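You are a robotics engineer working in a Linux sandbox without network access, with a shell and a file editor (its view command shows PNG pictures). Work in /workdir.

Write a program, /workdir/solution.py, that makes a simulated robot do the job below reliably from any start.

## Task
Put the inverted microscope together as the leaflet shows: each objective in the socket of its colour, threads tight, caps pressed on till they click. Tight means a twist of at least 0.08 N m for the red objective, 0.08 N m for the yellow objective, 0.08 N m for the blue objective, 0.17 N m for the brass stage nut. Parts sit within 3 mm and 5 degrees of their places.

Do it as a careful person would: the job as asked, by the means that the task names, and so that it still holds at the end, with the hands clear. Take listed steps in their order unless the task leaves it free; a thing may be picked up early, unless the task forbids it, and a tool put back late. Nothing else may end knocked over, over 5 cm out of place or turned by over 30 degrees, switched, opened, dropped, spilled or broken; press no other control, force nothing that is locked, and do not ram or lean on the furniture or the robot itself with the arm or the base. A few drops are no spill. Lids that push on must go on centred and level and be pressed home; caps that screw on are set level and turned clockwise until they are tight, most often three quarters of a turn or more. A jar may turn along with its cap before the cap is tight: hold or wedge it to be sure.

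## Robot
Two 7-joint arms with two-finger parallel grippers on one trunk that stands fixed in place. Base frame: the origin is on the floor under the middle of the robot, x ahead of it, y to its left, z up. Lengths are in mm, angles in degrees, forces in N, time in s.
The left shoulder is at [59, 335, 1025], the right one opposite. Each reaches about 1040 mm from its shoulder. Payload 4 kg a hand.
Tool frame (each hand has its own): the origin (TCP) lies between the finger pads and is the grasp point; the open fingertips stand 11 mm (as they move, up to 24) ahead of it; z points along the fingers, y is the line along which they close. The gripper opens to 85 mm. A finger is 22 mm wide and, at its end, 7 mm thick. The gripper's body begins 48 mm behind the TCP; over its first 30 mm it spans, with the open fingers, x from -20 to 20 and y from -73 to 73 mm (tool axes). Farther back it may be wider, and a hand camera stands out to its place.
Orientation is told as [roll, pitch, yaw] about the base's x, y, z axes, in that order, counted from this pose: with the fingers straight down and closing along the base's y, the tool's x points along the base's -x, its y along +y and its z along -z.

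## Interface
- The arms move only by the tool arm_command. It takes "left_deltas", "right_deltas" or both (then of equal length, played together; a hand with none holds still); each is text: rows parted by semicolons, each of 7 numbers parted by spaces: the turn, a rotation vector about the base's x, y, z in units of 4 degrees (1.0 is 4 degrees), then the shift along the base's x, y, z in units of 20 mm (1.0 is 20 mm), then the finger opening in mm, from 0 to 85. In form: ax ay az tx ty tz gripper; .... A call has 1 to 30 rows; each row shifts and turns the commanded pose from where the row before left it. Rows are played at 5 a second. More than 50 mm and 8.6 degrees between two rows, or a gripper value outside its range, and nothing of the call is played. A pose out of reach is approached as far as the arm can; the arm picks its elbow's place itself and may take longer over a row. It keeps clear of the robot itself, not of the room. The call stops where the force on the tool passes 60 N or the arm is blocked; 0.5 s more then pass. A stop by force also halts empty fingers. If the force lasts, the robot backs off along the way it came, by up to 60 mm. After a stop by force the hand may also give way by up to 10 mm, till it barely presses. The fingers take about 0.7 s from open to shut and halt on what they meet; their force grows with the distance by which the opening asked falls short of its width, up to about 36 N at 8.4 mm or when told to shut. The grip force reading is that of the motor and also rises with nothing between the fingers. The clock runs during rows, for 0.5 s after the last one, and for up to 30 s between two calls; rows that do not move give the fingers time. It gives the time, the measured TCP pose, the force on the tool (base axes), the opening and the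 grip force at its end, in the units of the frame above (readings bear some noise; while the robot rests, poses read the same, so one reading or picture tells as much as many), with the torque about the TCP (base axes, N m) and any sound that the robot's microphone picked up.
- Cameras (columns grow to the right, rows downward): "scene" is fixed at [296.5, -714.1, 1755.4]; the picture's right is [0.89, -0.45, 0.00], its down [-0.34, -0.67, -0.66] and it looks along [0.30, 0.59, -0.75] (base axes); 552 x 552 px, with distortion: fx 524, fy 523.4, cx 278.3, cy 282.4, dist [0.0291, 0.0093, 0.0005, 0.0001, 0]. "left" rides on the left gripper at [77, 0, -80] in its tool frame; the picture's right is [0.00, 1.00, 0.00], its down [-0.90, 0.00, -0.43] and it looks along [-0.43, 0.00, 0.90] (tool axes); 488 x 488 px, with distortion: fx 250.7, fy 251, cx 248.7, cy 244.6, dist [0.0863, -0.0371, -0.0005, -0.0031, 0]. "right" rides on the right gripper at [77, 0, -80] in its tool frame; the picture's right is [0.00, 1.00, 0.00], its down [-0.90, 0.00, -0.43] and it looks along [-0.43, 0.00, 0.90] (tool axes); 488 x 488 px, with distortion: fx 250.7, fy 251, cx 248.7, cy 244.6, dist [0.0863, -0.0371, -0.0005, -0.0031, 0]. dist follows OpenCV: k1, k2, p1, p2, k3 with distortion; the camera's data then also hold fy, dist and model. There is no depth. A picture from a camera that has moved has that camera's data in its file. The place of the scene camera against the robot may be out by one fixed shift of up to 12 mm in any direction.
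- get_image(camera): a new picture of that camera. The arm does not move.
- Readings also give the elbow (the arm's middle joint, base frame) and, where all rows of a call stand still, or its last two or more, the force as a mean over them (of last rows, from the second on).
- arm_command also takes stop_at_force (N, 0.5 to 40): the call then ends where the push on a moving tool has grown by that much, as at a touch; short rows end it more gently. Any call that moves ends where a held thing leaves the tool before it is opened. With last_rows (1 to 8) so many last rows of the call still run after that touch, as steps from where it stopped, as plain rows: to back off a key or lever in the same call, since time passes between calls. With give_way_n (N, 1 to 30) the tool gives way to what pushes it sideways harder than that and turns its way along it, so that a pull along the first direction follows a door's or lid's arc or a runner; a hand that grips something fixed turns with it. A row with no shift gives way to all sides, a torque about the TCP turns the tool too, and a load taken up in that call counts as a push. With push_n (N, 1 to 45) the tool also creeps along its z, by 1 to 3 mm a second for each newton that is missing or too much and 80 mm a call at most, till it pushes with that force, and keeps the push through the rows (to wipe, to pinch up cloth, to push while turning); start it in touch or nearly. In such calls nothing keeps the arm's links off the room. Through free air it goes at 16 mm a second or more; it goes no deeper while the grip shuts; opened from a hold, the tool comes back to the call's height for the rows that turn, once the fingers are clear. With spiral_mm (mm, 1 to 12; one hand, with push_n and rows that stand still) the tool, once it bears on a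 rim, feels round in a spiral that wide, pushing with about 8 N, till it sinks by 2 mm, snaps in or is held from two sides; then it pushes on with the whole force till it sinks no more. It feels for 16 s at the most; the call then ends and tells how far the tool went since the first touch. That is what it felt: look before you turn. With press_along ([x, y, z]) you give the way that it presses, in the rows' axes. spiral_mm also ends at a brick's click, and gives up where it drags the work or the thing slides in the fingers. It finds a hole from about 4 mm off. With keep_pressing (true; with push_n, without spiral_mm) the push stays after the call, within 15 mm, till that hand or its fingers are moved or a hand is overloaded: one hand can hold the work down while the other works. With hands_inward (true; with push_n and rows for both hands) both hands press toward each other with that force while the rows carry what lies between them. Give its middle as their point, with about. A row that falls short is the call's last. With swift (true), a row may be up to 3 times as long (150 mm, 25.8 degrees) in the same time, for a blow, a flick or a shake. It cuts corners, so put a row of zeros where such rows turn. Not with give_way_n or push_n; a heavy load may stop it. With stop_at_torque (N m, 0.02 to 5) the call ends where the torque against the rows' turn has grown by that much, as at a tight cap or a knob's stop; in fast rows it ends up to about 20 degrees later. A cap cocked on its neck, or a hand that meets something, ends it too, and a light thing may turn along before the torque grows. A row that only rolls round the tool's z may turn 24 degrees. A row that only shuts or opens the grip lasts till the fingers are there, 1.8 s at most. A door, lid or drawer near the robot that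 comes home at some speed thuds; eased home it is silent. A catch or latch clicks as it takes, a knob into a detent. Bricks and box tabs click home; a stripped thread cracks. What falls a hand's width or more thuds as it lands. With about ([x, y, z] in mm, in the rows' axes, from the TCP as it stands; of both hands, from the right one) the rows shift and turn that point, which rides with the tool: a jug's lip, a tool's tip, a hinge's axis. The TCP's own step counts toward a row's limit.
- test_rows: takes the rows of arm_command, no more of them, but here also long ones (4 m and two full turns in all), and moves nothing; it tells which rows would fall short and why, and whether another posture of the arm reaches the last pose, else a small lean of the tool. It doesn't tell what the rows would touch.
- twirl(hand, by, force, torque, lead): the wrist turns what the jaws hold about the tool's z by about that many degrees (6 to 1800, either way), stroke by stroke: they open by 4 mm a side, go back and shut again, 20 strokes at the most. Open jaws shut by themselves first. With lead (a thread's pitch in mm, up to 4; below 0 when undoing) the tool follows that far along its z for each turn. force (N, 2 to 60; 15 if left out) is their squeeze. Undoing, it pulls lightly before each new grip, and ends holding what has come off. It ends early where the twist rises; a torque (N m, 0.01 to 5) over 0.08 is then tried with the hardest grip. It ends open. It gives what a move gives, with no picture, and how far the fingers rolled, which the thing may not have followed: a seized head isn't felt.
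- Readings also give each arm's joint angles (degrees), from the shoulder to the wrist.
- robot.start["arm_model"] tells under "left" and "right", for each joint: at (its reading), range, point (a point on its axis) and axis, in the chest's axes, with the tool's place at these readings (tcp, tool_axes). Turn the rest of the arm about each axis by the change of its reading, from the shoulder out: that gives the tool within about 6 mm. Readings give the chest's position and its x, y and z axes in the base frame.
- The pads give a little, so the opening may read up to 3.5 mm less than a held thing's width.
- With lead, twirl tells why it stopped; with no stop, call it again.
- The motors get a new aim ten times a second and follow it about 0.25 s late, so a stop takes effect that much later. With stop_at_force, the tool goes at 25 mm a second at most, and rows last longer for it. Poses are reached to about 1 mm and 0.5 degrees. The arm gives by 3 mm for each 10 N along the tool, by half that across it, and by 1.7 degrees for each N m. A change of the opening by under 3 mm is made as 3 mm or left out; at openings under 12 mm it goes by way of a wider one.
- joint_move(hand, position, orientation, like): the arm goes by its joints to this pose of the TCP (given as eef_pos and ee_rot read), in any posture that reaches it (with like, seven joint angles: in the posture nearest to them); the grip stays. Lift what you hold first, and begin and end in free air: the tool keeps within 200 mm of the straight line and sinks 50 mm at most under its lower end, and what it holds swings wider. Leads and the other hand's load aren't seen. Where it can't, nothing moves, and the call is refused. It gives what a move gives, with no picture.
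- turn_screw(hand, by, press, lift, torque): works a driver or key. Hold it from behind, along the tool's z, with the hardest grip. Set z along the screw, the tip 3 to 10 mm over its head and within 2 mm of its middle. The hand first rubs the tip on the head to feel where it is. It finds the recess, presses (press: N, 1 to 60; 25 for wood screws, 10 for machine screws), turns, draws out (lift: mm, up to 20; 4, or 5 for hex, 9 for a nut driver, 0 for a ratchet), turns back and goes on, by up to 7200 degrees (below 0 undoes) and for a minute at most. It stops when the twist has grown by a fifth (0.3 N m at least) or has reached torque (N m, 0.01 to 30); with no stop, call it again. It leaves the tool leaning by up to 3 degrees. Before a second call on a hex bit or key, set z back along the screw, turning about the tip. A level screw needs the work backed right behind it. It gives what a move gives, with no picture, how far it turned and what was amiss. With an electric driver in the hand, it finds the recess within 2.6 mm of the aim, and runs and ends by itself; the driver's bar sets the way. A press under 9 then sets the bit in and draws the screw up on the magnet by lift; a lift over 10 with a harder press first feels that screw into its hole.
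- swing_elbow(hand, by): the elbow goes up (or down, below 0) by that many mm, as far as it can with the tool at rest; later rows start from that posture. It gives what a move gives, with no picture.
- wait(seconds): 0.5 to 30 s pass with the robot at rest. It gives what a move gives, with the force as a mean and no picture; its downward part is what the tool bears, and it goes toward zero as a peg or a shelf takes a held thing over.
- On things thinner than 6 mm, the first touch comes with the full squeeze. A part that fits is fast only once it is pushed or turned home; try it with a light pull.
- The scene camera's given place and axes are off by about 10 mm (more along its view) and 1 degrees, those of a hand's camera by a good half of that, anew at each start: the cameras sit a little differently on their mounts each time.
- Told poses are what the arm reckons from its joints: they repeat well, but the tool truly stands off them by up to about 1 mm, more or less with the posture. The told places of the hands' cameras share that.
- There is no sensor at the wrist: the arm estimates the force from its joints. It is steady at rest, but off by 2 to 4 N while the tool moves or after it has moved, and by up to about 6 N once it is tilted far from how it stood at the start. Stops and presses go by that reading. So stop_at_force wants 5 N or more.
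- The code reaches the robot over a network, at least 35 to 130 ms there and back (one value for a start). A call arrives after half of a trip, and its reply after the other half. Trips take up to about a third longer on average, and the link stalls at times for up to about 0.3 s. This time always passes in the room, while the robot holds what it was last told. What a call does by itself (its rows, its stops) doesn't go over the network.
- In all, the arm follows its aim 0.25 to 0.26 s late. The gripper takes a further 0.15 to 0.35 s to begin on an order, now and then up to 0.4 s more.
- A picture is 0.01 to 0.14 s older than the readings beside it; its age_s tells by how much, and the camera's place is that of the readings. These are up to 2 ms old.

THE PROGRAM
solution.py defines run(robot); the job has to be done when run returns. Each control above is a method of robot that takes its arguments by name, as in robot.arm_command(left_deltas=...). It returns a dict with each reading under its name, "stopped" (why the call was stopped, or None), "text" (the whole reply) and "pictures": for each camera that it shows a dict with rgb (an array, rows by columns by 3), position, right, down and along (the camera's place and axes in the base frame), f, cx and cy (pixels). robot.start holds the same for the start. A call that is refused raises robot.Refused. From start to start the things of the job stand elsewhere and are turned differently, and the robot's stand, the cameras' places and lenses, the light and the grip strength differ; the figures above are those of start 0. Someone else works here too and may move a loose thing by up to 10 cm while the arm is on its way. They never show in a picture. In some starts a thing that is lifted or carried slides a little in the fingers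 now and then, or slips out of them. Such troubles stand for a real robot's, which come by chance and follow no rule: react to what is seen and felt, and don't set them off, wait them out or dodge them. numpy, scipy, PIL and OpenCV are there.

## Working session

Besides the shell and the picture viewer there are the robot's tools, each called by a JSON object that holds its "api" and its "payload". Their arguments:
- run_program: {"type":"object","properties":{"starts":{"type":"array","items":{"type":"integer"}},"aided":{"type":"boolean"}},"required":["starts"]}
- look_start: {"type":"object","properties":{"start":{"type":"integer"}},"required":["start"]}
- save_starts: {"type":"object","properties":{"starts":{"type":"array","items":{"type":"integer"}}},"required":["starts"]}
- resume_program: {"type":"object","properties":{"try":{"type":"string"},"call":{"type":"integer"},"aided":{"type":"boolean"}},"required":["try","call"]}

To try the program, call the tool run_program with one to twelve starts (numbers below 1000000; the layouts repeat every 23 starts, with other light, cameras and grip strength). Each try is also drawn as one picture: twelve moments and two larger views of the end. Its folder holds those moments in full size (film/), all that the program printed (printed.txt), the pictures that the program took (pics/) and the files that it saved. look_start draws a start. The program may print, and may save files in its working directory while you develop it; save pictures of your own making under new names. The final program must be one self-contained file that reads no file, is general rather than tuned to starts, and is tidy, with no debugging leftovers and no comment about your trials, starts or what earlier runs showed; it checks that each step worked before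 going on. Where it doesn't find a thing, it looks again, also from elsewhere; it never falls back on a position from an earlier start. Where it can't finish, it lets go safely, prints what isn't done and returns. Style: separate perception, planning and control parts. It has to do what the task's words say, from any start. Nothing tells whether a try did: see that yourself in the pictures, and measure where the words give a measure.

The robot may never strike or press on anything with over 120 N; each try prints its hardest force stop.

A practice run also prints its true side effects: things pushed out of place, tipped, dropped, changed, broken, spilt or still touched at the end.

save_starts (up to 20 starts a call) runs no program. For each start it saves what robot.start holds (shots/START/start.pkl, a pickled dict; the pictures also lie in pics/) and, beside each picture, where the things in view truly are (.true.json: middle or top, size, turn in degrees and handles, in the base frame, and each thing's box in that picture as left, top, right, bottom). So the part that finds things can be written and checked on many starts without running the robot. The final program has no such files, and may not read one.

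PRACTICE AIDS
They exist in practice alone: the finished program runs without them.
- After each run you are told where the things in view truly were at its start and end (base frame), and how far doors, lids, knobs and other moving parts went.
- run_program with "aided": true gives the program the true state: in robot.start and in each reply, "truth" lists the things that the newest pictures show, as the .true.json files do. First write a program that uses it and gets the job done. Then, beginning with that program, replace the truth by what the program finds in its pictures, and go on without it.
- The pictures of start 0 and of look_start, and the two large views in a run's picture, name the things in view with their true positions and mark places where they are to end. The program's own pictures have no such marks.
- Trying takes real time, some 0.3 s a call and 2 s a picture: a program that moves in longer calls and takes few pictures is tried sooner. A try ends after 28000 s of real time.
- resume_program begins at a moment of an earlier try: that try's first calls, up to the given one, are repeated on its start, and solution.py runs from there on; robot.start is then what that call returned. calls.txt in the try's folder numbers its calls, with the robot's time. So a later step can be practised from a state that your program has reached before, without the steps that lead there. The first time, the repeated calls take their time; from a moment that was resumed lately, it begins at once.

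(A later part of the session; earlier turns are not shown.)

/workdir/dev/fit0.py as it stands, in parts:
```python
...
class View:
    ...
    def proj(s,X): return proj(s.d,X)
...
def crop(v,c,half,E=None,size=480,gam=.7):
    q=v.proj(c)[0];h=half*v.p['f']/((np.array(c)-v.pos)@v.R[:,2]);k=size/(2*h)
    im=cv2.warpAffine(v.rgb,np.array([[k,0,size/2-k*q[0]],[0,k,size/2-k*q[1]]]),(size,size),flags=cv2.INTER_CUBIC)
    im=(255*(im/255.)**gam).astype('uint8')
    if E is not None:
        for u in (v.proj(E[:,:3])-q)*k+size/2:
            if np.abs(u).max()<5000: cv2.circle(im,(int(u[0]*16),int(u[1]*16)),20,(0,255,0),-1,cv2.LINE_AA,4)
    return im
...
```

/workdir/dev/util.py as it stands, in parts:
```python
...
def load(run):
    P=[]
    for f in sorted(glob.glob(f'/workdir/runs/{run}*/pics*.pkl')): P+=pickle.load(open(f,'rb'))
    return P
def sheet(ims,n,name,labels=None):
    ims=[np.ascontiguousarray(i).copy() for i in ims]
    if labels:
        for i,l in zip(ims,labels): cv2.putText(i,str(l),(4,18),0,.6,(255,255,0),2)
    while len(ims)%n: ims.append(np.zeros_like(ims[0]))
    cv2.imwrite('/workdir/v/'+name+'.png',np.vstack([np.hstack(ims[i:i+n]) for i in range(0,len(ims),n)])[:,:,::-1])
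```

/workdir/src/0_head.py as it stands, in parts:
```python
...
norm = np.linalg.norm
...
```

```bash
cd /workdir && cat src/0_head.py src/1_models.py
```

```text
"""Assemble the inverted microscope in the order of its leaflet.

The file has five parts: the models of the kit and of the hand, perception (edge models fitted to
pictures), planning (reach, clearance, grasps and routes), control (arm moves and contact skills)
and the job, which takes the steps one by one and checks each.

Lengths are in mm and angles in degrees. Poses are 4 x 4 matrices in the robot's base frame.
"""
import itertools
from dataclasses import dataclass, field
from functools import lru_cache

import cv2
import numpy as np
from scipy.spatial.transform import Rotation

# ======================================================================================
# Geometry
# ======================================================================================

X, Y, Z = np.eye(3)
inv = np.linalg.inv
norm = np.linalg.norm


def shift(*offset):
    pose = np.eye(4)
    pose[:3, 3] = np.ravel(offset)
    return pose


def turn(vector):
    """The pose turned by a rotation vector."""
    pose = np.eye(4)
    pose[:3, :3] = cv2.Rodrigues(np.radians(np.asarray(vector, float)))[0]
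    return pose


def twist(six):
    return shift(six[:3]) @ turn(six[3:])


def apply(pose, points):
    return np.asarray(points, float) @ pose[:3, :3].T + pose[:3, 3]


def about(frame, motion):
    """A motion given in the axes of a frame, as a motion in the outer axes."""
    return frame @ motion @ inv(frame)


def unit(vector):
    return vector / np.maximum(norm(vector, axis=-1, keepdims=True), 1e-9)


def angle(a, b):
    return np.degrees(np.arccos(np.clip(unit(a) @ unit(b), -1, 1)))


def bearing(vector):
    return np.degrees(np.arctan2(vector[1], vector[0]))


def difference(a, b):
    """The shift and the rotation vector that lead from pose a to pose b."""
    return b[:3, 3] - a[:3, 3], Rotation.from_matrix(b[:3, :3] @ a[:3, :3].T).as_rotvec(degrees=True)


def between(a, b, shares):
    offset, rotation = difference(a, b)
    return [shift(offset * s) @ about(shift(a[:3, 3]), turn(rotation * s)) @ a for s in shares]


def tip_onto(a, b):
    """The shortest turn that takes direction a to direction b."""
    return turn(unit(np.cross(a, b)) * angle(a, b))


@dataclass
class Solid:
    """A box, or a cylinder along z, around the origin of its pose."""
    pose: np.ndarray
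    half: np.ndarray
    round: bool = False

    def at(self, pose):
        return Solid(pose @ self.pose, self.half, self.round)

    def distance(self, points):
        local = np.abs((points - self.pose[:3, 3]) @ self.pose[:3, :3])
        if self.round:
            over = np.stack([np.hypot(local[:, 0], local[:, 1]), local[:, 2]], 1) - self.half[1:]
        else:
            over = local - self.half
        return norm(np.maximum(over, 0), axis=1) + np.minimum(over.max(1), 0)

    def surface(self, spacing):
        axes = [np.linspace(-1, 1, int(2 * h / spacing) + 2) for h in self.half]
        grid = np.stack(np.meshgrid(*axes), -1).reshape(-1, 3)
        grid = grid[np.abs(grid).max(1) == 1]
        if self.round:
            grid[:, :2] = unit(grid[:, :2]) * np.abs(grid[:, :2]).max(1, keepdims=True)
        return apply(self.pose, grid * self.half)


def box(x, y, z):
    spans = np.array([x, y, z], float)
    return Solid(shift(spans.mean(1)), np.abs(spans[:, 1] - spans[:, 0]) / 2)


def cylinder(radius, low, high, x=0, y=0):
    return Solid(shift(x, y, (low + high) / 2), np.array([radius, radius, (high - low) / 2]), True)


# ======================================================================================
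# Models
# ======================================================================================

LIGHT, RED, YELLOW, GREEN, BLUE = 1, 2, 3, 4, 5    # picture channels; negated: less of it inside
FAR, ANY, NEAR = 1, 0, -1                          # the side of a face on which its edge shows


@dataclass
class Edges:
    """Sample points on outlines: where, along what, which way is out, and how they show."""
    point: np.ndarray
    along: np.ndarray
    out: np.ndarray
    channel: np.ndarray
    side: np.ndarray

    def at(self, pose):
        axes = pose[:3, :3].T
        return Edges(apply(pose, self.point), self.along @ axes, self.out @ axes, self.channel, self.side)

    def __getitem__(self, chosen):
        return Edges(*(column[chosen] for column in vars(self).values()))

    def __len__(self):
        return len(self.point)


def join(*edges):
    return Edges(*(np.concatenate(columns) for columns in zip(*(vars(e).values() for e in edges))))


def circle(radius, z, channel, side=ANY, x=0, y=0, count=32):
    angles = np.arange(count) * 2 * np.pi / count
    out = np.stack([np.cos(angles), np.sin(angles), np.zeros(count)], 1)
    return Edges(out * radius + [x, y, z], np.cross(Z, out), out, np.full(count, channel), np.full(count, side))


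def line(a, b, out, channel, side=ANY, count=10):
    a, b, each = np.array(a, float), np.array(b, float), np.ones((count, 1))
    points = a + (b - a) * np.linspace(0.1, 0.9, count)[:, None]
    return Edges(points, each * unit(b - a), each * out, np.full(count, channel), np.full(count, side))


def rectangle(x, half_x, half_y, z, channel, side=ANY):
    corners = [np.array([x + i * half_x, j * half_y, z]) for i, j in ((1, -1), (1, 1), (-1, 1), (-1, -1))]
    return join(*(line(corners[i], corners[(i + 1) % 4], out, channel, side)
                  for i, out in enumerate((X, Y, -X, -Y))))


@dataclass
class Grip:
    """Where the pads take a part: between two heights, on a vertical line at x."""
    width: float
    low: float
    high: float
    x: float = 0
    headings: tuple = (0,)


@dataclass(eq=False)
class Kind:
    """The shape and looks of a part. Its origin is under its middle, z is the way it lifts off."""
    name: str
    solids: list
    edges: Edges
    grip: Grip = None
    walls: tuple = ()        # (cylinder, channel) pairs whose side outlines show
    symmetry: int = 0        # how many headings look alike; 0 for a round part
    entry: float = 0         # how far above its seat it first meets its partner
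    fastening: str = "set"   # "set", "screw" or "click"
    travel: float = 0        # how far it sinks while it is fastened
    torque: float = 0        # N m that count as tight

    @property
    def height(self):
        return max(s.surface(20)[:, 2].max() for s in self.solids)

    @property
    def radius(self):
        return max(norm(s.surface(20)[:, :2], axis=1).max() for s in self.solids)


BENCH = 900                  # nominal height of the bench top
AXIS = 33                    # the optical axis lies this far behind the turret's middle
SOCKETS = {RED: (0, 33), YELLOW: (33, 0), BLUE: (0, -33), -LIGHT: (-33, 0)}
TUBES = [shift(-46.3, y, 71.3) @ turn(-40 * Y) for y in (31, -31)]

BASE = Kind(
    "microscope base",
    [box((-140, 160), (-85, 85), (0, 58)), box((-137, -79), (-48, 48), (58, 97)),
     box((-123, -93), (-25, 25), (97, 105)), box((112, 156), (-28, 28), (58, 113.5)),
     box((-80, -38), (-114, 114), (8, 52)), box((95, 127), (-114, 114), (0, 35)), cylinder(50, 58, 70.5),
     *(cylinder(14, 70, 76, *at) for at in SOCKETS.values()),
     *(cylinder(r, 58, top, AXIS, y) for y in (70, -70) for r, top in ((9, 128), (3, 146.5)))],
    join(*(circle(r, 76, sign * colour, ANY, *SOCKETS[colour])
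           for colour in (RED, YELLOW, BLUE) for r, sign in ((13.8, 1), (7.85, -1))),
         circle(49.4, 70.5, -LIGHT, FAR, count=48),
         rectangle(134, 12.1, 16.1, 113.5, -LIGHT), rectangle(134, 22.2, 28.2, 113.5, LIGHT, FAR)),
    symmetry=1)


def objective(name, colour, height):
    return Kind(
        name, [cylinder(7.5, 0, 4), cylinder(12, 4, 15), cylinder(11, 15, height)],
        join(circle(3.25, height, -LIGHT, count=24), circle(11, height - 4, -colour, NEAR)),
        Grip(22.5, height - 17, height - 4), walls=((cylinder(11, 16, height - 4), colour),),
        entry=4, fastening="screw", travel=3, torque=0.08)


def tube_foot(tube):
    """The far end of the ellipse in which an eyepiece tube leaves the top of the head."""
    rim, axis = circle(14.5, 0, -LIGHT).at(tube), tube[:3, 2]
    rim = rim[rim.out[:, 0] > 0.3]
    rim.point -= np.outer(rim.point[:, 2] - 43.4, axis / axis[2])
    rim.along -= np.outer(rim.along[:, 2], axis / axis[2])
    rim.out = np.cross(unit(rim.along), Z)
    return rim


OBJECTIVES = {RED: objective("red objective", RED, 32.5),
              YELLOW: objective("yellow objective", YELLOW, 41.5),
              BLUE: objective("blue objective", BLUE, 48.7)}
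STOPPER = Kind("black socket stopper", [cylinder(7.5, 0, 6), cylinder(11.5, 6, 19.5)],
               circle(11.4, 19, -LIGHT, FAR), Grip(22.5, 8.5, 19),
               walls=((cylinder(11.4, 7, 19), -LIGHT),), entry=6)
PLATE = Kind(
    "stage plate",
    [box((-55, 55), (-92, 92), (0, 7)), *(box((s * 47, s * 55), (-45, 45), (7, 22)) for s in (1, -1))],
    join(circle(19.85, 7, -LIGHT), *(circle(3.5, 7, -LIGHT, y=y, count=12) for y in (70, -70)),
         *(line((-55, s * 92, 7), (55, s * 92, 7), s * Y, LIGHT, FAR, 16) for s in (1, -1)),
         *(line((s * 55, t * 52, 7), (s * 55, t * 92, 7), s * X, LIGHT, FAR) for s in (1, -1) for t in (1, -1))),
    Grip(8, 8.5, 22, -51, (90, -90)), symmetry=2, entry=18.5)
NUT = Kind("brass stage nut", [cylinder(8, 0, 4), cylinder(12.5, 4, 16)],
           join(circle(12.35, 16, YELLOW), circle(3, 16, -YELLOW, count=16)), Grip(24.5, 4, 16),
           entry=11.5, fastening="screw", travel=5, torque=0.17)
RING = Kind("blue dish ring", [cylinder(19.5, 0, 5), cylinder(26, 5, 15.7)],
            join(circle(26, 15.7, BLUE, FAR, count=48), circle(11.7, 11.8, -BLUE, NEAR)),
            Grip(52, 6.5, 15.7), entry=5)
DISH = Kind("pink culture dish", [cylinder(18, 0, 13)],
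            join(circle(18.1, 13, LIGHT, FAR), circle(18, 0, LIGHT, NEAR), circle(15.5, 7, RED, FAR)),
            Grip(36, 5.2, 13), entry=4)
HEAD = Kind(
    "binocular head",
    [box((-28, 28), (-48, 48), (0, 43.4)), cylinder(14.4, 43, 61, 11.2),
     *(cylinder(15, -45, 0).at(tube) for tube in TUBES)],
    join(*(line((27.9, s * 16, 43.4), (27.9, s * 47, 43.4), X, LIGHT, FAR) for s in (1, -1)),
         *(line((-5, s * 47.7, 43.4), (27, s * 47.7, 43.4), s * Y, LIGHT, FAR) for s in (1, -1)),
         line((-27.9, -14, 43.4), (-27.9, 14, 43.4), -X, LIGHT, FAR),
         circle(14.4, 43.4, -LIGHT, NEAR, 11.2), *(tube_foot(tube) for tube in TUBES),
         *(circle(12.1, 0, -LIGHT, count=20).at(tube) for tube in TUBES)),
    Grip(56, 24, 43, 0, (90, -90)), symmetry=1, entry=8)
EYEPIECE = Kind("eyepiece", [cylinder(11.5, 0, 22), cylinder(15.5, 22, 46), cylinder(12.5, 46, 51.7)],
                join(circle(8.7, 51.7, BLUE), circle(8.7, 51.7, -LIGHT, count=16)), Grip(30.5, 28, 46), entry=22)
CAP = Kind("red cap", [cylinder(15.2, 0, 13)],
           join(circle(15.2, 13, RED, FAR), circle(15.2, 13, LIGHT)), Grip(30.4, 2, 13),
           entry=7, fastening="click", travel=3)
EYECUP = Kind("grey eyecup", [cylinder(17.5, 0, 14.7)],
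              join(circle(17.5, 14.6, LIGHT), circle(13.4, 13.6, -LIGHT)), Grip(35, 2, 14.7),
              entry=6, fastening="click", travel=3)
PILLAR = Kind(
    "lamp pillar",
    [box((-12, 12), (-16, 16), (0, 40)), box((-15, 15), (-19, 19), (40, 179)),
     box((-75, 0), (-19, 19), (157, 179)), cylinder(28, 163, 180, -101)],
    join(circle(28.1, 180, LIGHT, FAR, -101, count=48)[7:42], circle(17.35, 180, -LIGHT, ANY, -101),
         line((15.1, -19, 179), (15.1, 19, 179), X, LIGHT, FAR),
         *(line((-73, s * 19.1, 179), (12, s * 19.1, 179), s * Y, LIGHT, FAR, 16) for s in (1, -1))),
    Grip(38, 158, 179, -22), symmetry=1, entry=40)
CONDENSER = Kind("condenser", [cylinder(17, 0, 36), cylinder(25, 36, 52), cylinder(20, 52, 56)],
                 join(circle(11.6, 52.1, BLUE), circle(24.9, 51.8, LIGHT, FAR)), Grip(49.5, 38, 52), entry=36)
FILTER = Kind("green filter", [cylinder(16, 0, 13)], circle(15.9, 13, GREEN), Grip(32, 5, 13), entry=4)
LAMP = Kind("lamp house", [cylinder(25, 0, 45.3)], circle(25, 45.3, LIGHT, count=48), Grip(50, 8, 45), entry=13)

RACK = box((-20, 20), (-25, 175), (-6.5, 4))                 # around the stopper, along the objectives
PLATE_PAD = box((-62, 62), (-65, 65), (-14, 0))
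PILLAR_STAND = box((-28, 28), (-32, 32), (-4, 40))


@dataclass(eq=False)
class Thing:
    """A part of the kit: where it is, and where it belongs on its parent."""
    kind: Kind
    parent: "Thing" = None
    seat: np.ndarray = None
    pose: np.ndarray = None
    done: bool = False
    views: list = field(default_factory=list)    # pictures of it in its final place

    @property
    def solids(self):
        return [] if self.pose is None else [s.at(self.pose) for s in self.kind.solids]

    @property
    def place(self):
        """Its pose in the finished microscope."""
        return (self.parent.pose if self.parent.done else self.parent.place) @ self.seat


def leaflet():
    """The base, and the parts in the order in which they go on."""
    base = Thing(BASE, done=True)
    turret = [Thing(STOPPER, base, shift(*SOCKETS[-LIGHT], 70))]
    turret += [Thing(kind, base, shift(*SOCKETS[colour], 73)) for colour, kind in OBJECTIVES.items()]
    plate = Thing(PLATE, base, shift(AXIS, 0, 128))
    nuts = [Thing(NUT, base, shift(AXIS, y, 135)) for y in (-70, 70)]
    ring = Thing(RING, plate, shift(0, 0, 2))
    dish = Thing(DISH, ring, shift(0, 0, 11.8))
    head = Thing(HEAD, base, shift(-108, 0, 97))
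    eyepieces = [Thing(EYEPIECE, head, tube @ shift(0, 0, -22)) for tube in TUBES]
    caps = [Thing(CAP, head, shift(11.2, 0, 54))] + [Thing(EYECUP, e, shift(0, 0, 46)) for e in eyepieces]
    pillar = Thing(PILLAR, base, shift(134, 0, 73.5))
    condenser = Thing(CONDENSER, pillar, shift(-101, 0, 144))
    top = [Thing(FILTER, condenser, shift(0, 0, 52)), Thing(LAMP, condenser, shift(0, 0, 52))]
    return base, [*turret, plate, *nuts, ring, dish, head, *eyepieces, *caps, pillar, condenser, *top]


SHOULDERS = {"left": np.array([59, 335, 1025.]), "right": np.array([59, -335, 1025.])}
UPPER_ARM, FOREARM, HAND = 420.8, 314.4, 309.5
CAMERA = shift(77, 0, -80) @ turn(-25.4 * Y) @ turn(90 * Z)    # in the tool's frame
OPEN = 85
PAD = 11                                                       # half a finger's width


def fingertip(opening):
    """How far the fingertips stand ahead of the TCP."""
    return 11 + 57.15 * (np.sqrt(1 - (opening / 114.3 - 0.096) ** 2) - 0.763)


def finger_solids(opening):
    """Both fingers with their links, in the tool's frame, each with the berth it is given."""
    tip, y = fingertip(opening), opening / 2
    knuckle, pivot = np.array([0, y + 22, tip - 44]), np.array([0, 64, -88])
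    link = shift(knuckle) @ tip_onto(Z, pivot - knuckle)
    finger = [(box((-PAD, PAD), (y, y + 7), (tip - 44, tip)), 0),
              (box((-8, 8), (y + 7, y + 13.5), (tip - 40, tip - 7)), 1),
              (box((-8, 8), (y + 7, y + 26), (tip - 50, tip - 38)), 2),
              (box((-14, 14), (y + 1, y + 15), (tip - 70, tip - 46)), 1),
              (box((-10, 10), (-6, 6), (0, norm(pivot - knuckle))).at(link), 3)]
    return finger + [(solid.at(turn(180 * Z)), berth) for solid, berth in finger]


@lru_cache(maxsize=None)
def hand_points(opening):
    """Points on the hand's skin in the tool's frame, and the berth that each is given."""
    body = [box((-20, 20), (-42, 42), (-90, -48)), cylinder(40, -150, -90), cylinder(48, -350, -150),
            box((-22, 22), (-14, 14), (-35, 4)).at(CAMERA), box((40, 85), (-48, 48), (-205, -145))]
    skins = [(solid.surface(6), berth) for solid, berth in finger_solids(opening)]
    skins += [(solid.surface(20), 10) for solid in body]
    return np.vstack([p for p, _ in skins]), np.concatenate([np.full(len(p), b) for p, b in skins])
```

```bash
cd /workdir && cat src/2_perception.py; cat dev/mk.sh; cat dev/t1.py; cat dev/util.py
```

```text
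# ======================================================================================
# Perception
# ======================================================================================

FLAT = (9, 9, 0.01, 0.01, 0.01, 9)        # how loosely a fit holds a thing that stands on a known level
SEEN = 0.55                               # share of its outline that a thing has to show


class View:
    """One picture. `mount` corrects the camera's told pose and is shared by all its pictures."""

    def __init__(self, picture, mount, tool=None, opening=OPEN):
        self.mount, self.tool = mount, tool
        self.told = shift(picture["position"])
        axes = np.stack([picture["right"], picture["down"], picture["along"]], 1)
        self.told[:3, :3] = Rotation.from_matrix(axes).as_matrix()
        self.focal = np.array([picture["f"], picture.get("fy", picture["f"])])
        self.centre = np.array([picture["cx"], picture["cy"]])
        self.distortion = picture.get("dist", np.zeros(5))
        r, g, b = cv2.split(cv2.GaussianBlur(picture["rgb"].astype(np.float32), (0, 0), 0.7))
        self.channels = {LIGHT: 255 * ((r + g + b + 15) / 780) ** 0.75,
                         RED: np.maximum(r - np.maximum(g, b), 0), YELLOW: np.maximum(np.minimum(r, g) - b, 0),
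                         GREEN: np.maximum(g - np.maximum(r, b), 0), BLUE: np.maximum(b - r, -10)}
        self.free = np.zeros(r.shape, np.uint8)
        self.free[4:-4, 4:-4] = 1
        if tool is not None:
            for solid, _ in finger_solids(opening):
                corners = self.project(solid.at(tool).surface(15))
                corners = corners[np.abs(corners).max(1) < 2000]
                if len(corners):
                    cv2.fillConvexPoly(self.free, cv2.convexHull(corners.astype(np.int32)), 0)
            self.free = cv2.erode(self.free, np.ones((5, 5), np.uint8))

    @property
    def pose(self):
        return self.told @ twist(self.mount)

    def project(self, points):
        """Pixels of points; those far outside the field of view land far outside the picture."""
        local = apply(inv(self.pose), points)
        x, y = (local[:, :2] / np.maximum(local[:, 2:], 1e-3)).T
        k1, k2, p1, p2, k3 = self.distortion
        r2 = x * x + y * y
        gain = 1 + r2 * (k1 + r2 * (k2 + r2 * k3))
        bent = np.stack([x * gain + 2 * p1 * x * y + p2 * (r2 + 2 * x * x),
                         y * gain + 2 * p2 * x * y + p1 * (r2 + 2 * y * y)], 1)
        return np.where(r2[:, None] < 2.6, bent * self.focal + self.centre, -9999)

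    def shows(self, points):
        column, row = np.clip(np.round(self.project(points)), 0, np.array(self.free.shape[::-1]) - 1).astype(int).T
        return self.free[row, column] > 0

    def sample(self, channel, pixels):
        return np.sign(channel) * cv2.remap(self.channels[abs(channel)], pixels.astype(np.float32), None,
                                            cv2.INTER_CUBIC, borderMode=cv2.BORDER_REPLICATE)


def wall_outline(wall, channel, eye):
    """The two lines along which a cylinder is seen to end."""
    local = apply(inv(wall.pose), eye)
    radius, half = wall.half[1:]
    spread = np.degrees(np.arccos(min(1, radius / max(norm(local[:2]), 1e-6))))
    outs = [apply(turn((bearing(local) + s * spread) * Z), X) for s in (1, -1)]
    lines = join(*(line(o * radius - half * Z, o * radius + half * Z, o, channel, count=6) for o in outs))
    return lines.at(wall.pose)[:len(lines) if spread > 60 else 0]


def visible_edges(kind, pose, view, screens=()):
    """The edges of a thing that a picture can show, given solids that may be in the way."""
    eye = view.pose[:3, 3]
    edges = join(kind.edges.at(pose), *(wall_outline(w.at(pose), channel, eye) for w, channel in kind.walls))
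    sight = unit(edges.point - eye)
    shown = view.shows(edges.point) & ((edges.side == ANY) | (edges.side * (sight * edges.out).sum(1) > 0.02))
    if screens:
        steps = np.r_[2:30:3, 30:200:8]
        probes = (edges.point[:, None] - sight[:, None] * steps[:, None]).reshape(-1, 3)
        for solid in screens:
            shown &= solid.distance(probes).reshape(len(edges), -1).min(1) > -0.3
    return edges[shown]


def match_edges(edges, view, span):
    """Search across each edge. Gives the pixels found, the search directions and the contrasts."""
    pixels = view.project(edges.point)
    across = unit((view.project(edges.point + 0.1 * edges.along) - pixels)[:, ::-1] * [1, -1])
    across *= np.sign(((view.project(edges.point + 0.1 * edges.out) - pixels) * across).sum(1))[:, None]
    steps = np.arange(-span - 1, span + 1.01, 0.5)
    profile = np.zeros((len(edges), len(steps)))
    for channel in np.unique(edges.channel):
        own = edges.channel == channel
        profile[own] = view.sample(channel, pixels[own, None] + across[own, None] * steps[:, None])
    fall = profile[:, :-2] - profile[:, 2:]
    before, here, after, steps = fall[:, :-2], fall[:, 1:-1], fall[:, 2:], steps[2:-2]
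    peaks = np.where((here >= before) & (here > after), np.maximum(here, 0), 0)
    best = np.arange(len(edges)), (peaks * np.exp(-0.5 * (steps / span) ** 2)).argmax(1)
    fine = 0.25 * (before - after)[best] / np.minimum((before - 2 * here + after)[best], -1e-6)
    return pixels + across * (steps[best[1]] + np.clip(fine, -0.5, 0.5))[:, None], across, peaks[best]


def fit(kind, pose, views, slack, spans=(5, 3, 2, 2), screens=(), frame=None, mount_slack=()):
    """Move a pose until the model's edges lie on those of the pictures.

    `slack` tells how far each of its six freedoms may go, in the axes of `frame` (its own if left
    out). With `mount_slack`, the mount that the views share is fitted along with it.
    """
    frame = pose if frame is None else frame
    stiffness = 1 / np.array([*slack, *mount_slack]) ** 2
    first_mount = views[0].mount.copy()

    def adopt(values):
        if mount_slack:
            views[0].mount[:] = first_mount + values[6:]
        return about(frame, twist(values[:6])) @ pose

    def misses(values, matches):
        moved = adopt(values)
        return np.concatenate([((view.project(apply(moved, points)) - found) * across).sum(1)
                               for view, points, found, across, _ in matches])

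    state = np.zeros(len(stiffness))
    for span in spans:
        now, matches = adopt(state), []
        for view in views:
            edges = visible_edges(kind, now, view, screens)
            matches.append((view, apply(inv(now), edges.point), *match_edges(edges, view, span)))
        trust = np.clip((np.concatenate([m[-1] for m in matches]) - 2) / 8, 0, 1)
        miss = misses(state, matches)
        slope = np.stack([misses(state + 0.01 * e, matches) - miss for e in np.eye(len(state))], 1) / 0.01
        step = np.zeros(len(state))
        for scale in np.geomspace(span, max(0.7, span / 4), 8):
            weight = trust / (1 + ((miss + slope @ step) / scale) ** 2) ** 2
            step = -np.linalg.solve(slope.T @ (slope * weight[:, None]) + np.diag(stiffness),
                                    slope.T @ (weight * miss) + stiffness * state)
        state += step
    return adopt(state)


def support(kind, pose, views, screens=()):
    """The share of a thing's outline that the pictures bear out; NaN if they cannot show it."""
    shares, channels = [], []
    for view in views:
        edges = visible_edges(kind, pose, view, screens)
        span = np.clip(np.round(1.6 * view.focal[0] / norm(view.pose[:3, 3] - pose[:3, 3])) / 2, 1, 2)
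        shares.append(np.clip((match_edges(edges, view, span)[2] - 1.5) / 5, 0, 1))
        channels.append(edges.channel)
    shares, channels = np.concatenate(shares), np.concatenate(channels)
    if len(shares) < 12:
        return np.nan
    weakest = min(shares[channels == c].mean() for c in np.unique(channels) if (channels == c).mean() > 0.15)
    return (shares.mean() + weakest) / 2


class Chart:
    """The contrast of several pictures, laid out on level planes over a patch of the bench."""

    def __init__(self, views, middle, half, cell=1.5):
        self.views, self.cell = views, cell
        xs, ys = (np.arange(m - h, m + h, cell) for m, h in zip(middle, half))
        self.grid = np.stack(np.meshgrid(xs, ys), -1)
        self.planes = {}

    def plane(self, z, channel):
        """How the channel falls along x and y at a height, each picture counting alike."""
        if (z, channel) not in self.planes:
            shape = self.grid.shape[:2]
            points = np.c_[self.grid.reshape(-1, 2), np.full(np.prod(shape), z)]
            total, count = np.zeros((2, *shape)), np.zeros(shape)
            for view in self.views:
                shown = view.shows(points).reshape(shape)
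                level = view.sample(channel, view.project(points).reshape(*shape, 2))
                fall = -np.array(np.gradient(cv2.GaussianBlur(level, (0, 0), 0.7))[::-1])
                total += shown * fall / (np.hypot(*fall) + 6)
                count += shown
            self.planes[z, channel] = (total / (count + 0.3)).astype(np.float32)
        return self.planes[z, channel]

    def votes(self, edges):
        """For each cell, how well the edges would match if their origin stood over it."""
        cells = np.round(edges.point[:, :2] / self.cell).astype(int)
        half = np.abs(cells).max()
        levels = np.round(edges.point[:, 2])
        votes = np.zeros(self.grid.shape[:2])
        for z, channel in set(zip(levels, edges.channel)):
            own = (levels == z) & (edges.channel == channel)
            if own.sum() < 12:
                continue
            for axis in (0, 1):
                kernel = np.zeros((2 * half + 1,) * 2, np.float32)
                np.add.at(kernel, (cells[own, 1] + half, cells[own, 0] + half), edges.out[own, axis])
                votes += np.sign(channel) * cv2.filter2D(self.plane(z, abs(channel))[axis], -1, kernel,
                                                         borderType=cv2.BORDER_CONSTANT)
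        return votes

    def find(self, kind, level, screens=(), count=5):
        """Likely poses of an upright thing with its foot at a level, as (support, pose), best first."""
        headings = np.arange(0, 360 / kind.symmetry, 4) if kind.symmetry else [0]
        votes = np.array([self.votes(kind.edges.at(shift(0, 0, level) @ turn(h * Z))) for h in headings])
        best, found = votes.max(0), []
        for _ in range(count):
            cell = np.unravel_index(best.argmax(), best.shape)
            best[norm(self.grid - self.grid[cell], axis=2) < 15] = -np.inf
            pose = shift(*self.grid[cell], level) @ turn(headings[votes[:, cell[0], cell[1]].argmax()] * Z)
            pose = fit(kind, pose, self.views, FLAT, (4, 2, 2))
            found.append((np.nan_to_num(support(kind, pose, self.views, screens)), pose))
        return sorted(found, key=lambda f: -f[0])


#!/bin/bash
cd /workdir; cat src/*.py > dev/sol.py; cat dev/sol.py "$@" > solution.py
import util,pickle,time
from sol import *
np.set_printoptions(precision=1,suppress=True,linewidth=170)
P=util.load('004');M,B=pickle.load(open('m004c.pkl','rb'))
def mk(p):
    h=p['cam'];T=shift(p['state'][h+'_eef_pos']);T[:3,:3]=util.rpy2R(p['state'][h+'_ee_rot']);return View(p,M[h],T)
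for I,mid,K in(([0,9,17,24,7],(650,250),[(BASE,900),(PLATE,914.2),(STOPPER,906.5),*[(k,906.5) for k in OBJECTIVES.values()],(NUT,900),(RING,900),(DISH,900)]),([34,42,50,49,41],(600,-280),[(HEAD,900),(PILLAR,904),(EYEPIECE,900),(CAP,900),(EYECUP,900),(CONDENSER,900),(FILTER,900),(LAMP,900),(DISH,900)])):
    c=Chart([mk(P[i]) for i in I],mid,(280,300))
    for k,z in K:
        t=time.time();F=c.find(k,z);print(k.name,[(round(float(s),2),*[int(round(v)) for v in p[:2,3]],int(bearing(p[:,0]))) for s,p in F[:4]],round(time.time()-t,1))
import sys;sys.path.insert(0,'/workdir/dev')
from xlib import *
import glob
def load(run):
    P=[]
    for f in sorted(glob.glob(f'/workdir/runs/{run}*/pics*.pkl')): P+=pickle.load(open(f,'rb'))
    return P
def sheet(ims,n,name,labels=None):
    ims=[np.ascontiguousarray(i).copy() for i in ims]
    if labels:
        for i,l in zip(ims,labels): cv2.putText(i,str(l),(4,18),0,.6,(255,255,0),2)
    while len(ims)%n: ims.append(np.zeros_like(ims[0]))
    cv2.imwrite('/workdir/v/'+name+'.png',np.vstack([np.hstack(ims[i:i+n]) for i in range(0,len(ims),n)])[:,:,::-1])
```

```bash
cd /workdir && cat dev/xlib.py dev/e3.py dev/e4.py dev/fit0.py; ls v runs/003_start0 runs/003_start0/pics runs/005_start0; cat shots/0/pics/*scene*.true.json | head -c 5000
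```

```text
import numpy as np, cv2, pickle, time
from scipy.spatial.transform import Rotation as Rot
R0=np.diag([-1.,1.,-1.])
def rpy2R(a): return Rot.from_euler('xyz',a,degrees=True).as_matrix()@R0
def R2rpy(R): return Rot.from_matrix(R@R0).as_euler('xyz',degrees=True)
def Rz(a): return Rot.from_euler('z',a,degrees=True).as_matrix()
def ray(p,uv):
    K=np.array([[p['f'],0,p['cx']],[0,p['fy'],p['cy']],[0,0,1.]])
    n=cv2.undistortPoints(np.array(uv,float).reshape(-1,1,2),K,np.array(p['dist'],float)).reshape(-1,2)
    return n[:,:1]*p['right']+n[:,1:]*p['down']+p['along']
def onz(p,uv,z):
    r=ray(p,uv); return p['position']+r*((z-p['position'][2])/r[:,2:])
def proj(p,X):
    X=np.array(X,float).reshape(-1,3)-p['position']
    x=X@p['right']/(X@p['along']);y=X@p['down']/(X@p['along'])
    k1,k2,p1,p2,k3=p['dist'];r2=x*x+y*y;g=1+k1*r2+k2*r2*r2+k3*r2**3
    return np.stack([p['f']*(x*g+2*p1*x*y+p2*(r2+2*x*x))+p['cx'],p['fy']*(y*g+p1*(r2+2*y*y)+2*p2*x*y)+p['cy']],1)
CAMP=np.array([77.,0,-80]); a=np.radians(25.4)
CAMR=np.array([[0,1,0],[-np.cos(a),0,-np.sin(a)],[-np.sin(a),0,np.cos(a)]]).T
def tool_for_cam(pos,along,down):
    along=np.array(along,float);along/=np.linalg.norm(along)
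    down=np.array(down,float);down-=along*(down@along);down/=np.linalg.norm(down)
    C=np.stack([np.cross(down,along),down,along],1)
    R=C@CAMR.T
    return np.array(pos)-R@CAMP,R
class X:
    def __init__(s,robot):
        s.r=robot;s.last=robot.start;s.grip={'left':85.,'right':85.};s.pics=[]
    def pose(s,h): return np.array(s.last[h+'_eef_pos']),rpy2R(s.last[h+'_ee_rot'])
    def move(s,h,p,R=None,g=None,step=45,**kw):
        p0,Ra=s.pose(h); R=Ra if R is None else R
        if g is not None: s.grip[h]=g
        rv=Rot.from_matrix(R@Ra.T).as_rotvec(degrees=True);d=np.array(p)-p0
        n=int(max(1,np.ceil(np.linalg.norm(d)/step),np.ceil(np.linalg.norm(rv)/8)))
        row=' '.join('%.4f'%v for v in [*(rv/n/4),*(d/n/20),s.grip[h]])
        while n>0:
            k=min(n,30);n-=k
            s.last=s.r.arm_command(**{h+'_deltas':';'.join([row]*k)},**kw)
            if s.last['stopped']: print('STOP',s.last['stopped']);break
        print('move',h,np.round(p,1),np.round(R2rpy(R),1),'->',s.last[h+'_eef_pos'],s.last[h+'_ee_rot'],s.last[h+'_joint angles'],s.last['t'])
    def jmove(s,h,p,R,like=None):
        try:
            s.last=s.r.joint_move(hand=h,position=[float(v) for v in p],orientation=[float(v) for v in R2rpy(R)],**({'like':[float(v) for v in like]} if like is not None else {}))
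            print('jmove',h,np.round(p,1),np.round(R2rpy(R),1),'->',s.last[h+'_eef_pos'],s.last[h+'_ee_rot'],s.last[h+'_joint angles'],s.last['t'])
            return True
        except s.r.Refused as e: print('refused',e); return False
    def pic(s,c,tag=''):
        o=s.r.get_image(camera=c);p=dict(o['pictures'][c]);p['tag']=tag;p['cam']=c
        p['state']={k:v for k,v in s.last.items() if k not in('pictures','text')};p['truth']=o.get('truth')
        s.pics.append(p);return o
    def save(s,n='pics.pkl'): pickle.dump(s.pics,open(n,'wb'))
SH={'left':np.array([59,335,1025.]),'right':np.array([59,-335,1025.])}
RD=np.diag([1.,-1.,-1.])
def lean(az,t): return Rot.from_rotvec(np.array([np.sin(np.radians(az)),-np.cos(np.radians(az)),0])*t,degrees=True).as_matrix()
def azim(h,p): return np.degrees(np.arctan2(p[1]-SH[h][1],p[0]-SH[h][0]))
def wr(h,p,R): return np.linalg.norm(p-R[:,2]*309.5-SH[h])
def view(h,target,dist,psi,t,daz=0):
    az=azim(h,target);R=lean(az+daz,t)@Rz(az+psi)@RD
    cam=np.array(target)-(R@CAMR)@np.array([0,-.15,1])*dist
    return cam-R@CAMP,R
def tip(w): return 11+57.15*(np.sqrt(1-(-.096+w/114.3)**2)-.763)
def TR(psi,t): return lean(psi,t)@Rz(psi)@RD
class Y(X):
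    def show(s,h,tag=''):
        L=s.last;ex={k:v for k,v in L.items() if not k.startswith(('left','right','chest')) and k not in('text','t','truth','pictures') and v is not None}
        print(tag,L['t'],L[h+'_eef_pos'],L[h+'_ee_rot'],'F',L[h+'_ft_force'],'T',L[h+'_wrist_torque'],'w',L[h+'_gripper_width'],L[h+'_finger_force'],ex or '')
    def rows(s,h,rows,tag=None,**kw):
        txt=';'.join(' '.join('%.4f'%v for v in [*(np.array(r[:3])/4),*(np.array(r[3:6])/20),s.grip[h]]) for r in rows)
        s.last=s.r.arm_command(**{h+'_deltas':txt},**kw)
        if tag: s.show(h,tag)
    def move(s,h,p,R=None,g=None,step=45,tag=None,**kw):
        p0,Ra=s.pose(h); R=Ra if R is None else R
        if g is not None: s.grip[h]=g
        rv=Rot.from_matrix(R@Ra.T).as_rotvec(degrees=True);d=np.array(p)-p0
        n=int(max(1,np.ceil(np.linalg.norm(d)/step),np.ceil(np.linalg.norm(rv)/8)));row=[*(rv/n),*(d/n)]
        while n>0:
            k=min(n,30);n-=k;s.rows(h,[row]*k,**kw)
            if s.last['stopped']: s.show(h,'STOP');return
        if tag: s.show(h,tag)
    def wait(s,h,t=.5,tag='wait'):
        s.last=s.r.wait(seconds=t);s.show(h,tag)
    def jaw(s,h,g,tag='jaw'):
        s.grip[h]=g;s.rows(h,[[0]*6],tag)
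def run(robot):
    x=Y(robot);h='left'
    for a,sg in (('left',1),('right',-1)):
        x.jmove(a,[450,sg*400,1200],lean(0,20)@RD,like=[0,5,0,70,0,80,0])
    o=np.array([570.9,271.2,906.5]);R=TR(-5,12)
    p=o+[0,0,11]-R[:,2]*24+R[:,0]*1.5;print(p,R2rpy(R))
    x.move(h,p+[0,0,60],R,g=40,tag='above')
    for i in range(3): x.wait(h)
    for i in range(3): x.rows(h,[[0]*6],'zero')
    for i in range(5): x.rows(h,[[0,0,0,.3,0,0]],'+x.3')
    for i in range(5): x.rows(h,[[0,0,0,0,-.3,0]],'-y.3')
    for i in range(3): x.move(h,p+[0,0,60],R,tag='corr')
    x.pic(h)
    x.move(h,p,R,step=15,tag='down');x.move(h,p,R,tag='corr');x.pic(h)
    x.jaw(h,0);x.wait(h);x.pic(h)
    x.move(h,p+[0,0,40],R,step=10,tag='up');x.pic(h)
    x.move(h,[500,60,1200],TR(-90,12))
    x.move('right',*tool_for_cam([500,-110,1160],[0,1,.1],[0,0,1]) if 0 else tool_for_cam([500,-110,1160],[0,1,.1],[-1,0,0]));x.pic('right')
    x.move(h,[500,60,1200],TR(0,12));x.pic('right')
    x.move('right',*tool_for_cam([640,-190,1120],[0.05,1,-.6],[-1,0,0]))
    s=np.array([658.6,29.1,975.7]);Q=Rz(-22);R=Q@R;p=s+Q@(p-o);print(p,R2rpy(R))
    x.move(h,p+[0,0,90],R);x.move(h,p+[0,0,4],R,step=15,tag='hover');x.move(h,p+[0,0,4],R,tag='corr');x.pic(h);x.pic('right')
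    for i in range(12):
        x.rows(h,[[0,0,0,0,0,-1]],'dn')
        if x.last['left_ft_force'][2]>8:break
    x.rows(h,[[0]*6],'zero');x.rows(h,[[0]*6],'zero');x.pic(h);x.pic('right')
    for i in range(8):
        x.rows(h,[[0,0,-5,0,0,0]]*2,'turn',about=[float(v) for v in s-p])
    x.pic(h);x.pic('right');print(x.last['text'])
    x.save()
def run(robot):
    x=Y(robot);h='left';x.grip[h]=32
    s=np.array([658.6,29.1,975.7]);p,R=x.pose(h)
    def turn(a,n,tag,**kw):
        p,R=x.pose(h);x.rows(h,[[0,0,a/n,0,0,0]]*n,tag,about=[float(v) for v in s-p],**kw)
    def tr():
        o=x.pic(h);t=[t for t in o['truth'] if t['name']=='red objective'][0];return t['yaw'],t['foot_top_z']
    n=0
    for k in range(14):
        x.jaw(h,19 if n<2 else 0,None);T=[x.last['left_wrist_torque'][2]]
        for i in range(4):
            turn(-20,4,None);T.append(x.last['left_wrist_torque'][2])
            ex=[(k,v) for k,v in x.last.items() if not k.startswith(('left','right','chest')) and k not in('text','t','truth','pictures') and v]
            if ex:print(ex)
        f=x.last['left_finger_force']
        x.jaw(h,32,None);print(T,f,tr());turn(80,10,None)
        n+=max(T)>.25
        if n>3:break
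    x.save()
from util import *
from scipy.ndimage import gaussian_filter1d
def rot(v): return Rot.from_rotvec(v,degrees=True).as_matrix()
class View:
    def __init__(s,p,mount=None):
        s.p=p;s.hand=p.get('cam');s.rgb=p['rgb'];s.img=cv2.GaussianBlur(p['rgb'].astype('f'),(0,0),.6)
        s.R0=Rot.from_matrix(np.stack([p['right'],p['down'],p['along']],1)).as_matrix();s.p0=np.array(p['position'])
        s.set(np.zeros(6) if mount is None else mount)
    def set(s,m): s.R=s.R0@rot(m[3:]);s.pos=s.p0+s.R0@m[:3];s.d=dict(s.p,position=s.pos,right=s.R[:,0],down=s.R[:,1],along=s.R[:,2])
    def proj(s,X): return proj(s.d,X)
    def ray(s,uv): return ray(s.d,uv)
    def onz(s,uv,z): return onz(s.d,uv,z)
CH={'red':[1,-.5,-.5],'yellow':[.5,.5,-1],'blue':[-1,0,1],'green':[-.5,1,-.5],'bright':[.33,.34,.33],'dark':[-.33,-.34,-.33],'any':[0,0,0]}
def circ(c,r,ch,n=32,ax=(0,0,1),sg=1):
    ax=np.array(ax,float);u=np.cross([0,1,0],ax);u/=np.linalg.norm(u);w=np.cross(ax,u)
    a=np.arange(n)*2*np.pi/n;N=np.cos(a)[:,None]*u+np.sin(a)[:,None]*w
    return np.hstack([np.array(c)+r*N,np.cross(ax,N),N,np.tile(np.array(CH[ch])*sg,(n,1))])
def seg(a,b,N,ch,n=10):
    a=np.array(a,float);b=np.array(b,float);t=np.linspace(.12,.88,n)[:,None];T=(b-a)/np.linalg.norm(b-a)
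    return np.hstack([a+(b-a)*t,np.tile([*T,*N,*CH[ch]],(n,1))])
def rect(x0,x1,y0,y1,z,ch,n=10):
    return np.vstack([seg([x0,y0,z],[x0,y1,z],[-1,0,0],ch,n),seg([x1,y0,z],[x1,y1,z],[1,0,0],ch,n),seg([x0,y0,z],[x1,y0,z],[0,-1,0],ch,n),seg([x0,y1,z],[x1,y1,z],[0,1,0],ch,n)])
def place(E,R,p):
    E=E.copy();E[:,:3]=E[:,:3]@R.T+p;E[:,3:6]=E[:,3:6]@R.T;E[:,6:9]=E[:,6:9]@R.T;return E
def search(v,E,rng,thr=5):
    q=v.proj(E[:,:3]);t=v.proj(E[:,:3]+E[:,3:6]*.1)-q;o=v.proj(E[:,:3]+E[:,6:9]*.1)-q
    n=np.stack([t[:,1],-t[:,0]],1);n/=np.linalg.norm(n,axis=1)[:,None];n*=np.sign((n*o).sum(1))[:,None]
    s=np.arange(-rng-1,rng+1.01,.5)
    m=(q[:,None]+n[:,None]*s[None,:,None]).astype('f')
    I=cv2.remap(v.img,m,None,cv2.INTER_CUBIC,borderMode=cv2.BORDER_REPLICATE)
    G=I[:,:-2]-I[:,2:];s=s[1:-1]
    g=np.where(np.abs(E[:,9:12]).sum(1)[:,None]>0,(G*E[:,None,9:12]).sum(2),np.linalg.norm(G,axis=2)/1.7)
    pk=(g[:,1:-1]>=g[:,:-2])&(g[:,1:-1]>g[:,2:])
    sc=np.where(pk,g[:,1:-1]*np.exp(-.5*(s[1:-1]/rng)**2),0);k=sc.argmax(1)+1;i=np.arange(len(E))
    a,b,c=g[i,k-1],g[i,k],g[i,k+1];d=s[k]+.25*(a-c)/np.minimum(a-2*b+c,-1e-6)
    ok=(sc.max(1)>thr)&(q>4).all(1)&(q<483).all(1)&~((q[:,1]>292)&(np.abs(q[:,0]-240)>85))&((E[:,:3]-v.pos)@v.R[:,2]>30)
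    return q+n*np.where(ok,d,0)[:,None],n,ok
def fit(fn,x,views,rngs=(6,4,2,2),prior=None,c=.5,verbose=True):
    x=np.array(x,float);x0=x.copy();pr=np.ones(len(x))*50 if prior is None else np.array(prior,float)
    for rng in rngs:
        M=[]
        for v in views:
            E=fn(x,v);q,n,ok=search(v,E,rng)
            if E.shape[1]>12: ok&=E[:,12]>0
            M.append((q,n,ok))
        def res(x): return np.concatenate([((v.proj(E[:,:3])-q)*n).sum(1)[ok] for v,(q,n,ok) in zip(views,M) for E in [fn(x,v)]])
        r=res(x);J=np.stack([(res(x+np.eye(len(x))[i]*.01)-r)/.01 for i in range(len(x))],1)
        dx=np.zeros(len(x))
        for it in range(10):
            cc=max(c,rng*.5*.7**it);w=1/(1+((r+J@dx)/cc)**2)**2
            H=J.T@(J*w[:,None])+np.diag(1/pr**2);dx=-np.linalg.solve(H,J.T@(w*r)+(x-x0)/pr**2)
        x+=dx
    r=res(x)
    if verbose: print('n',len(r),'med',np.median(np.abs(r)).round(3),'inl',np.mean(np.abs(r)<.7).round(2))
    return x
def tri(obs):
    A=np.zeros((3,3));b=np.zeros(3)
    for v,uv in obs:
        d=v.ray(uv)[0];d/=np.linalg.norm(d);M=np.eye(3)-np.outer(d,d);A+=M;b+=M@v.pos
    return np.linalg.solve(A,b)
def crop(v,c,half,E=None,size=480,gam=.7):
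    q=v.proj(c)[0];h=half*v.p['f']/((np.array(c)-v.pos)@v.R[:,2]);k=size/(2*h)
    im=cv2.warpAffine(v.rgb,np.array([[k,0,size/2-k*q[0]],[0,k,size/2-k*q[1]]]),(size,size),flags=cv2.INTER_CUBIC)
    im=(255*(im/255.)**gam).astype('uint8')
    if E is not None:
        for u in (v.proj(E[:,:3])-q)*k+size/2:
            if np.abs(u).max()<5000: cv2.circle(im,(int(u[0]*16),int(u[1]*16)),20,(0,255,0),-1,cv2.LINE_AA,4)
    return im
np.set_printoptions(precision=2,suppress=True,linewidth=170)
def ortho(v,o,ux,uy,xr,yr,k=4,gam=1.,grid=10):
    xs=np.arange(xr[0],xr[1],1/k);ys=np.arange(yr[1],yr[0],-1/k)
    X=np.array(o)+xs[None,:,None]*np.array(ux)+ys[:,None,None]*np.array(uy)
    im=cv2.remap(v.rgb,v.proj(X).reshape(len(ys),len(xs),2).astype('f'),None,cv2.INTER_CUBIC)
    im=(255*(im/255.)**gam).astype('uint8')
    for x in range(-300,301,grid):
        for y in range(-300,301,grid): cv2.circle(im,(int((x-xr[0])*k),int((yr[1]-y)*k)),1 if x and y else 2,(255,0,255) if x%50 and y%50 else (0,255,0),-1)
    return im
runs/003_start0:
calls.txt
film
film.png
pics
pics.pkl
printed.txt
solution.py

runs/003_start0/pics:
000_left.json
000_left.png
000_right.json
000_right.png
000_scene.json
000_scene.png
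003_left.json
003_left.png
005_left.json
005_left.png
007_left.json
007_left.png
010_left.json
010_left.png
012_left.json
012_left.png
014_left.json
014_left.png
017_left.json
017_left.png
019_left.json
019_left.png
021_left.json
021_left.png
023_left.json
023_left.png
026_left.json
026_left.png
028_left.json
028_left.png
030_left.json
030_left.png
032_left.json
032_left.png
034_left.json
034_left.png
037_left.json
037_left.png

runs/005_start0:
calls.txt
film
film.png
pics
pics.pkl
printed.txt
solution.py

v:
a.png
b.png
sc0.png
sc1.png
{"time_s": 0.0, "things": [{"name": "stage plate", "centre": [681.0, 239.0, 925.0], "size": [184.0, 110.0, 22.0], "yaw": -106.0, "tilt": 0, "foot_top_z": [914.0, 936.0], "box": [220, 171, 273, 224]}, {"name": "blue dish ring", "centre": [758.0, 406.0, 908.0], "size": [52.0, 52.0, 16.0], "yaw": -99.0, "tilt": 0, "foot_top_z": [900.0, 916.0], "box": [237, 149, 256, 163]}, {"name": "pink culture dish", "centre": [802.0, 294.0, 906.0], "size": [36.0, 36.0, 13.0], "yaw": -91.0, "tilt": 0, "foot_top_z": [900.0, 913.0], "box": [273, 169, 286, 181]}, {"name": "binocular head", "centre": [535.0, -158.0, 941.0], "size": [96.0, 87.0, 81.0], "yaw": -87.0, "tilt": 0, "foot_top_z": [900.0, 981.0], "box": [229, 301, 289, 358]}, {"name": "eyepiece", "centre": [586.0, -276.0, 926.0], "size": [31.0, 31.0, 52.0], "yaw": -67.0, "tilt": 0, "foot_top_z": [900.0, 952.0], "box": [301, 354, 319, 379]}, {"name": "eyepiece", "centre": [591.0, -340.0, 926.0], "size": [31.0, 31.0, 52.0], "yaw": -80.0, "tilt": 0, "foot_top_z": [900.0, 952.0], "box": [320, 380, 338, 406]}, {"name": "lamp pillar", "centre": [734.0, -197.0, 994.0], "size": [56.0, 144.0, 179.0], "yaw": -87.0, "tilt": 1, "foot_top_z": [904.0, 1085.0], "box": [328, 236, 403, 299]}, {"name": "condenser", "centre":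 [663.0, -305.0, 928.0], "size": [50.0, 50.0, 56.0], "yaw": -88.0, "tilt": 0, "foot_top_z": [900.0, 956.0], "box": [341, 345, 369, 378]}, {"name": "green filter", "centre": [500.0, -455.0, 906.0], "size": [32.0, 32.0, 13.0], "yaw": -124.0, "tilt": 0, "foot_top_z": [900.0, 913.0], "box": [305, 467, 324, 490]}, {"name": "red objective", "centre": [571.0, 271.0, 923.0], "size": [24.0, 24.0, 32.0], "yaw": -95.0, "tilt": 0, "foot_top_z": [906.0, 939.0], "box": [195, 193, 204, 206]}, {"name": "yellow objective", "centre": [567.0, 222.0, 927.0], "size": [24.0, 24.0, 41.0], "yaw": -95.0, "tilt": 0, "foot_top_z": [906.0, 948.0], "box": [200, 202, 210, 219]}, {"name": "blue objective", "centre": [576.0, 321.0, 931.0], "size": [24.0, 24.0, 48.0], "yaw": -95.0, "tilt": 0, "foot_top_z": [906.0, 955.0], "box": [189, 176, 200, 194]}, {"name": "black socket stopper", "centre": [562.0, 172.0, 916.0], "size": [23.0, 23.0, 20.0], "yaw": -95.0, "tilt": 0, "foot_top_z": [906.0, 926.0], "box": [205, 221, 216, 232]}, {"name": "brass stage nut", "centre": [581.0, 376.0, 908.0], "size": [25.0, 25.0, 16.0], "yaw": -99.0, "tilt": 0, "foot_top_z": [900.0, 916.0], "box": [185, 174, 193, 183]}, {"name": "brass stage nut", "centre": [679.0, 421.0, 908.0], "size": [25.0, 25.0, 16.0], "yaw": -106.0, "tilt": 0, "foot_top_z": [900.0, 916.0], "box": [213, 155, 222, 165]}, {"name": "grey eyecup", "centre": [512.0, -371.0, 908.0], "size": [35.0, 35.0, 15.0], "yaw": -91.0, "tilt": 0, "foot_top_z": [900.0, 915.0], "box": [287, 420, 308, 443]}]}
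```

View /workdir/start0/pics/000_scene.png

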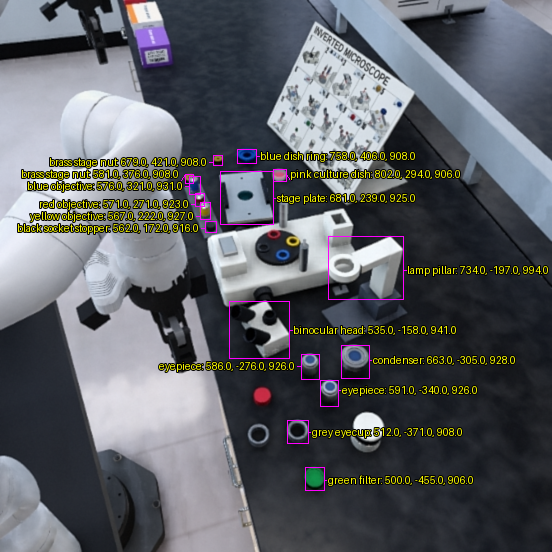

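```bash
cd /workdir/dev && cat > t2.py <<'E'
from fit0 import *
P=load('004');M,B=pickle.load(open('m004c.pkl','rb'))
ims=[];lab=[]
for i,p in enumerate(P):
    if p['cam']!='left':continue
    v=View(p,M['left']);c=np.array([568,245,925]);q=v.proj(c)[0]
    if 60<q[0]<430 and 40<q[1]<400:
        d=np.linalg.norm(v.pos-c);print(i,q,d,p['tag'])
        ims.append(crop(v,c,105,size=480,gam=.8));lab.append(i)
sheet(ims[:9],3,'a',lab)
E
python t2.py
```

```text
9 [274.8  245.93] 188.21473370306026 left1_0_25
10 [230.92 251.9 ] 186.01558344683394 left1_60_20
11 [202.45 212.22] 175.7414008119735 left1_130_22
12 [215.7  234.56] 185.48831153787765 left1_90_30
13 [286.78 181.25] 190.50192628583517 left1_-90_30
14 [261.78 168.22] 167.52326090266277 left1_-130_22
15 [295.41 207.83] 176.963621899755 left1_-60_20
16 [274.73 247.99] 190.15000929083612 left1_0_12
```

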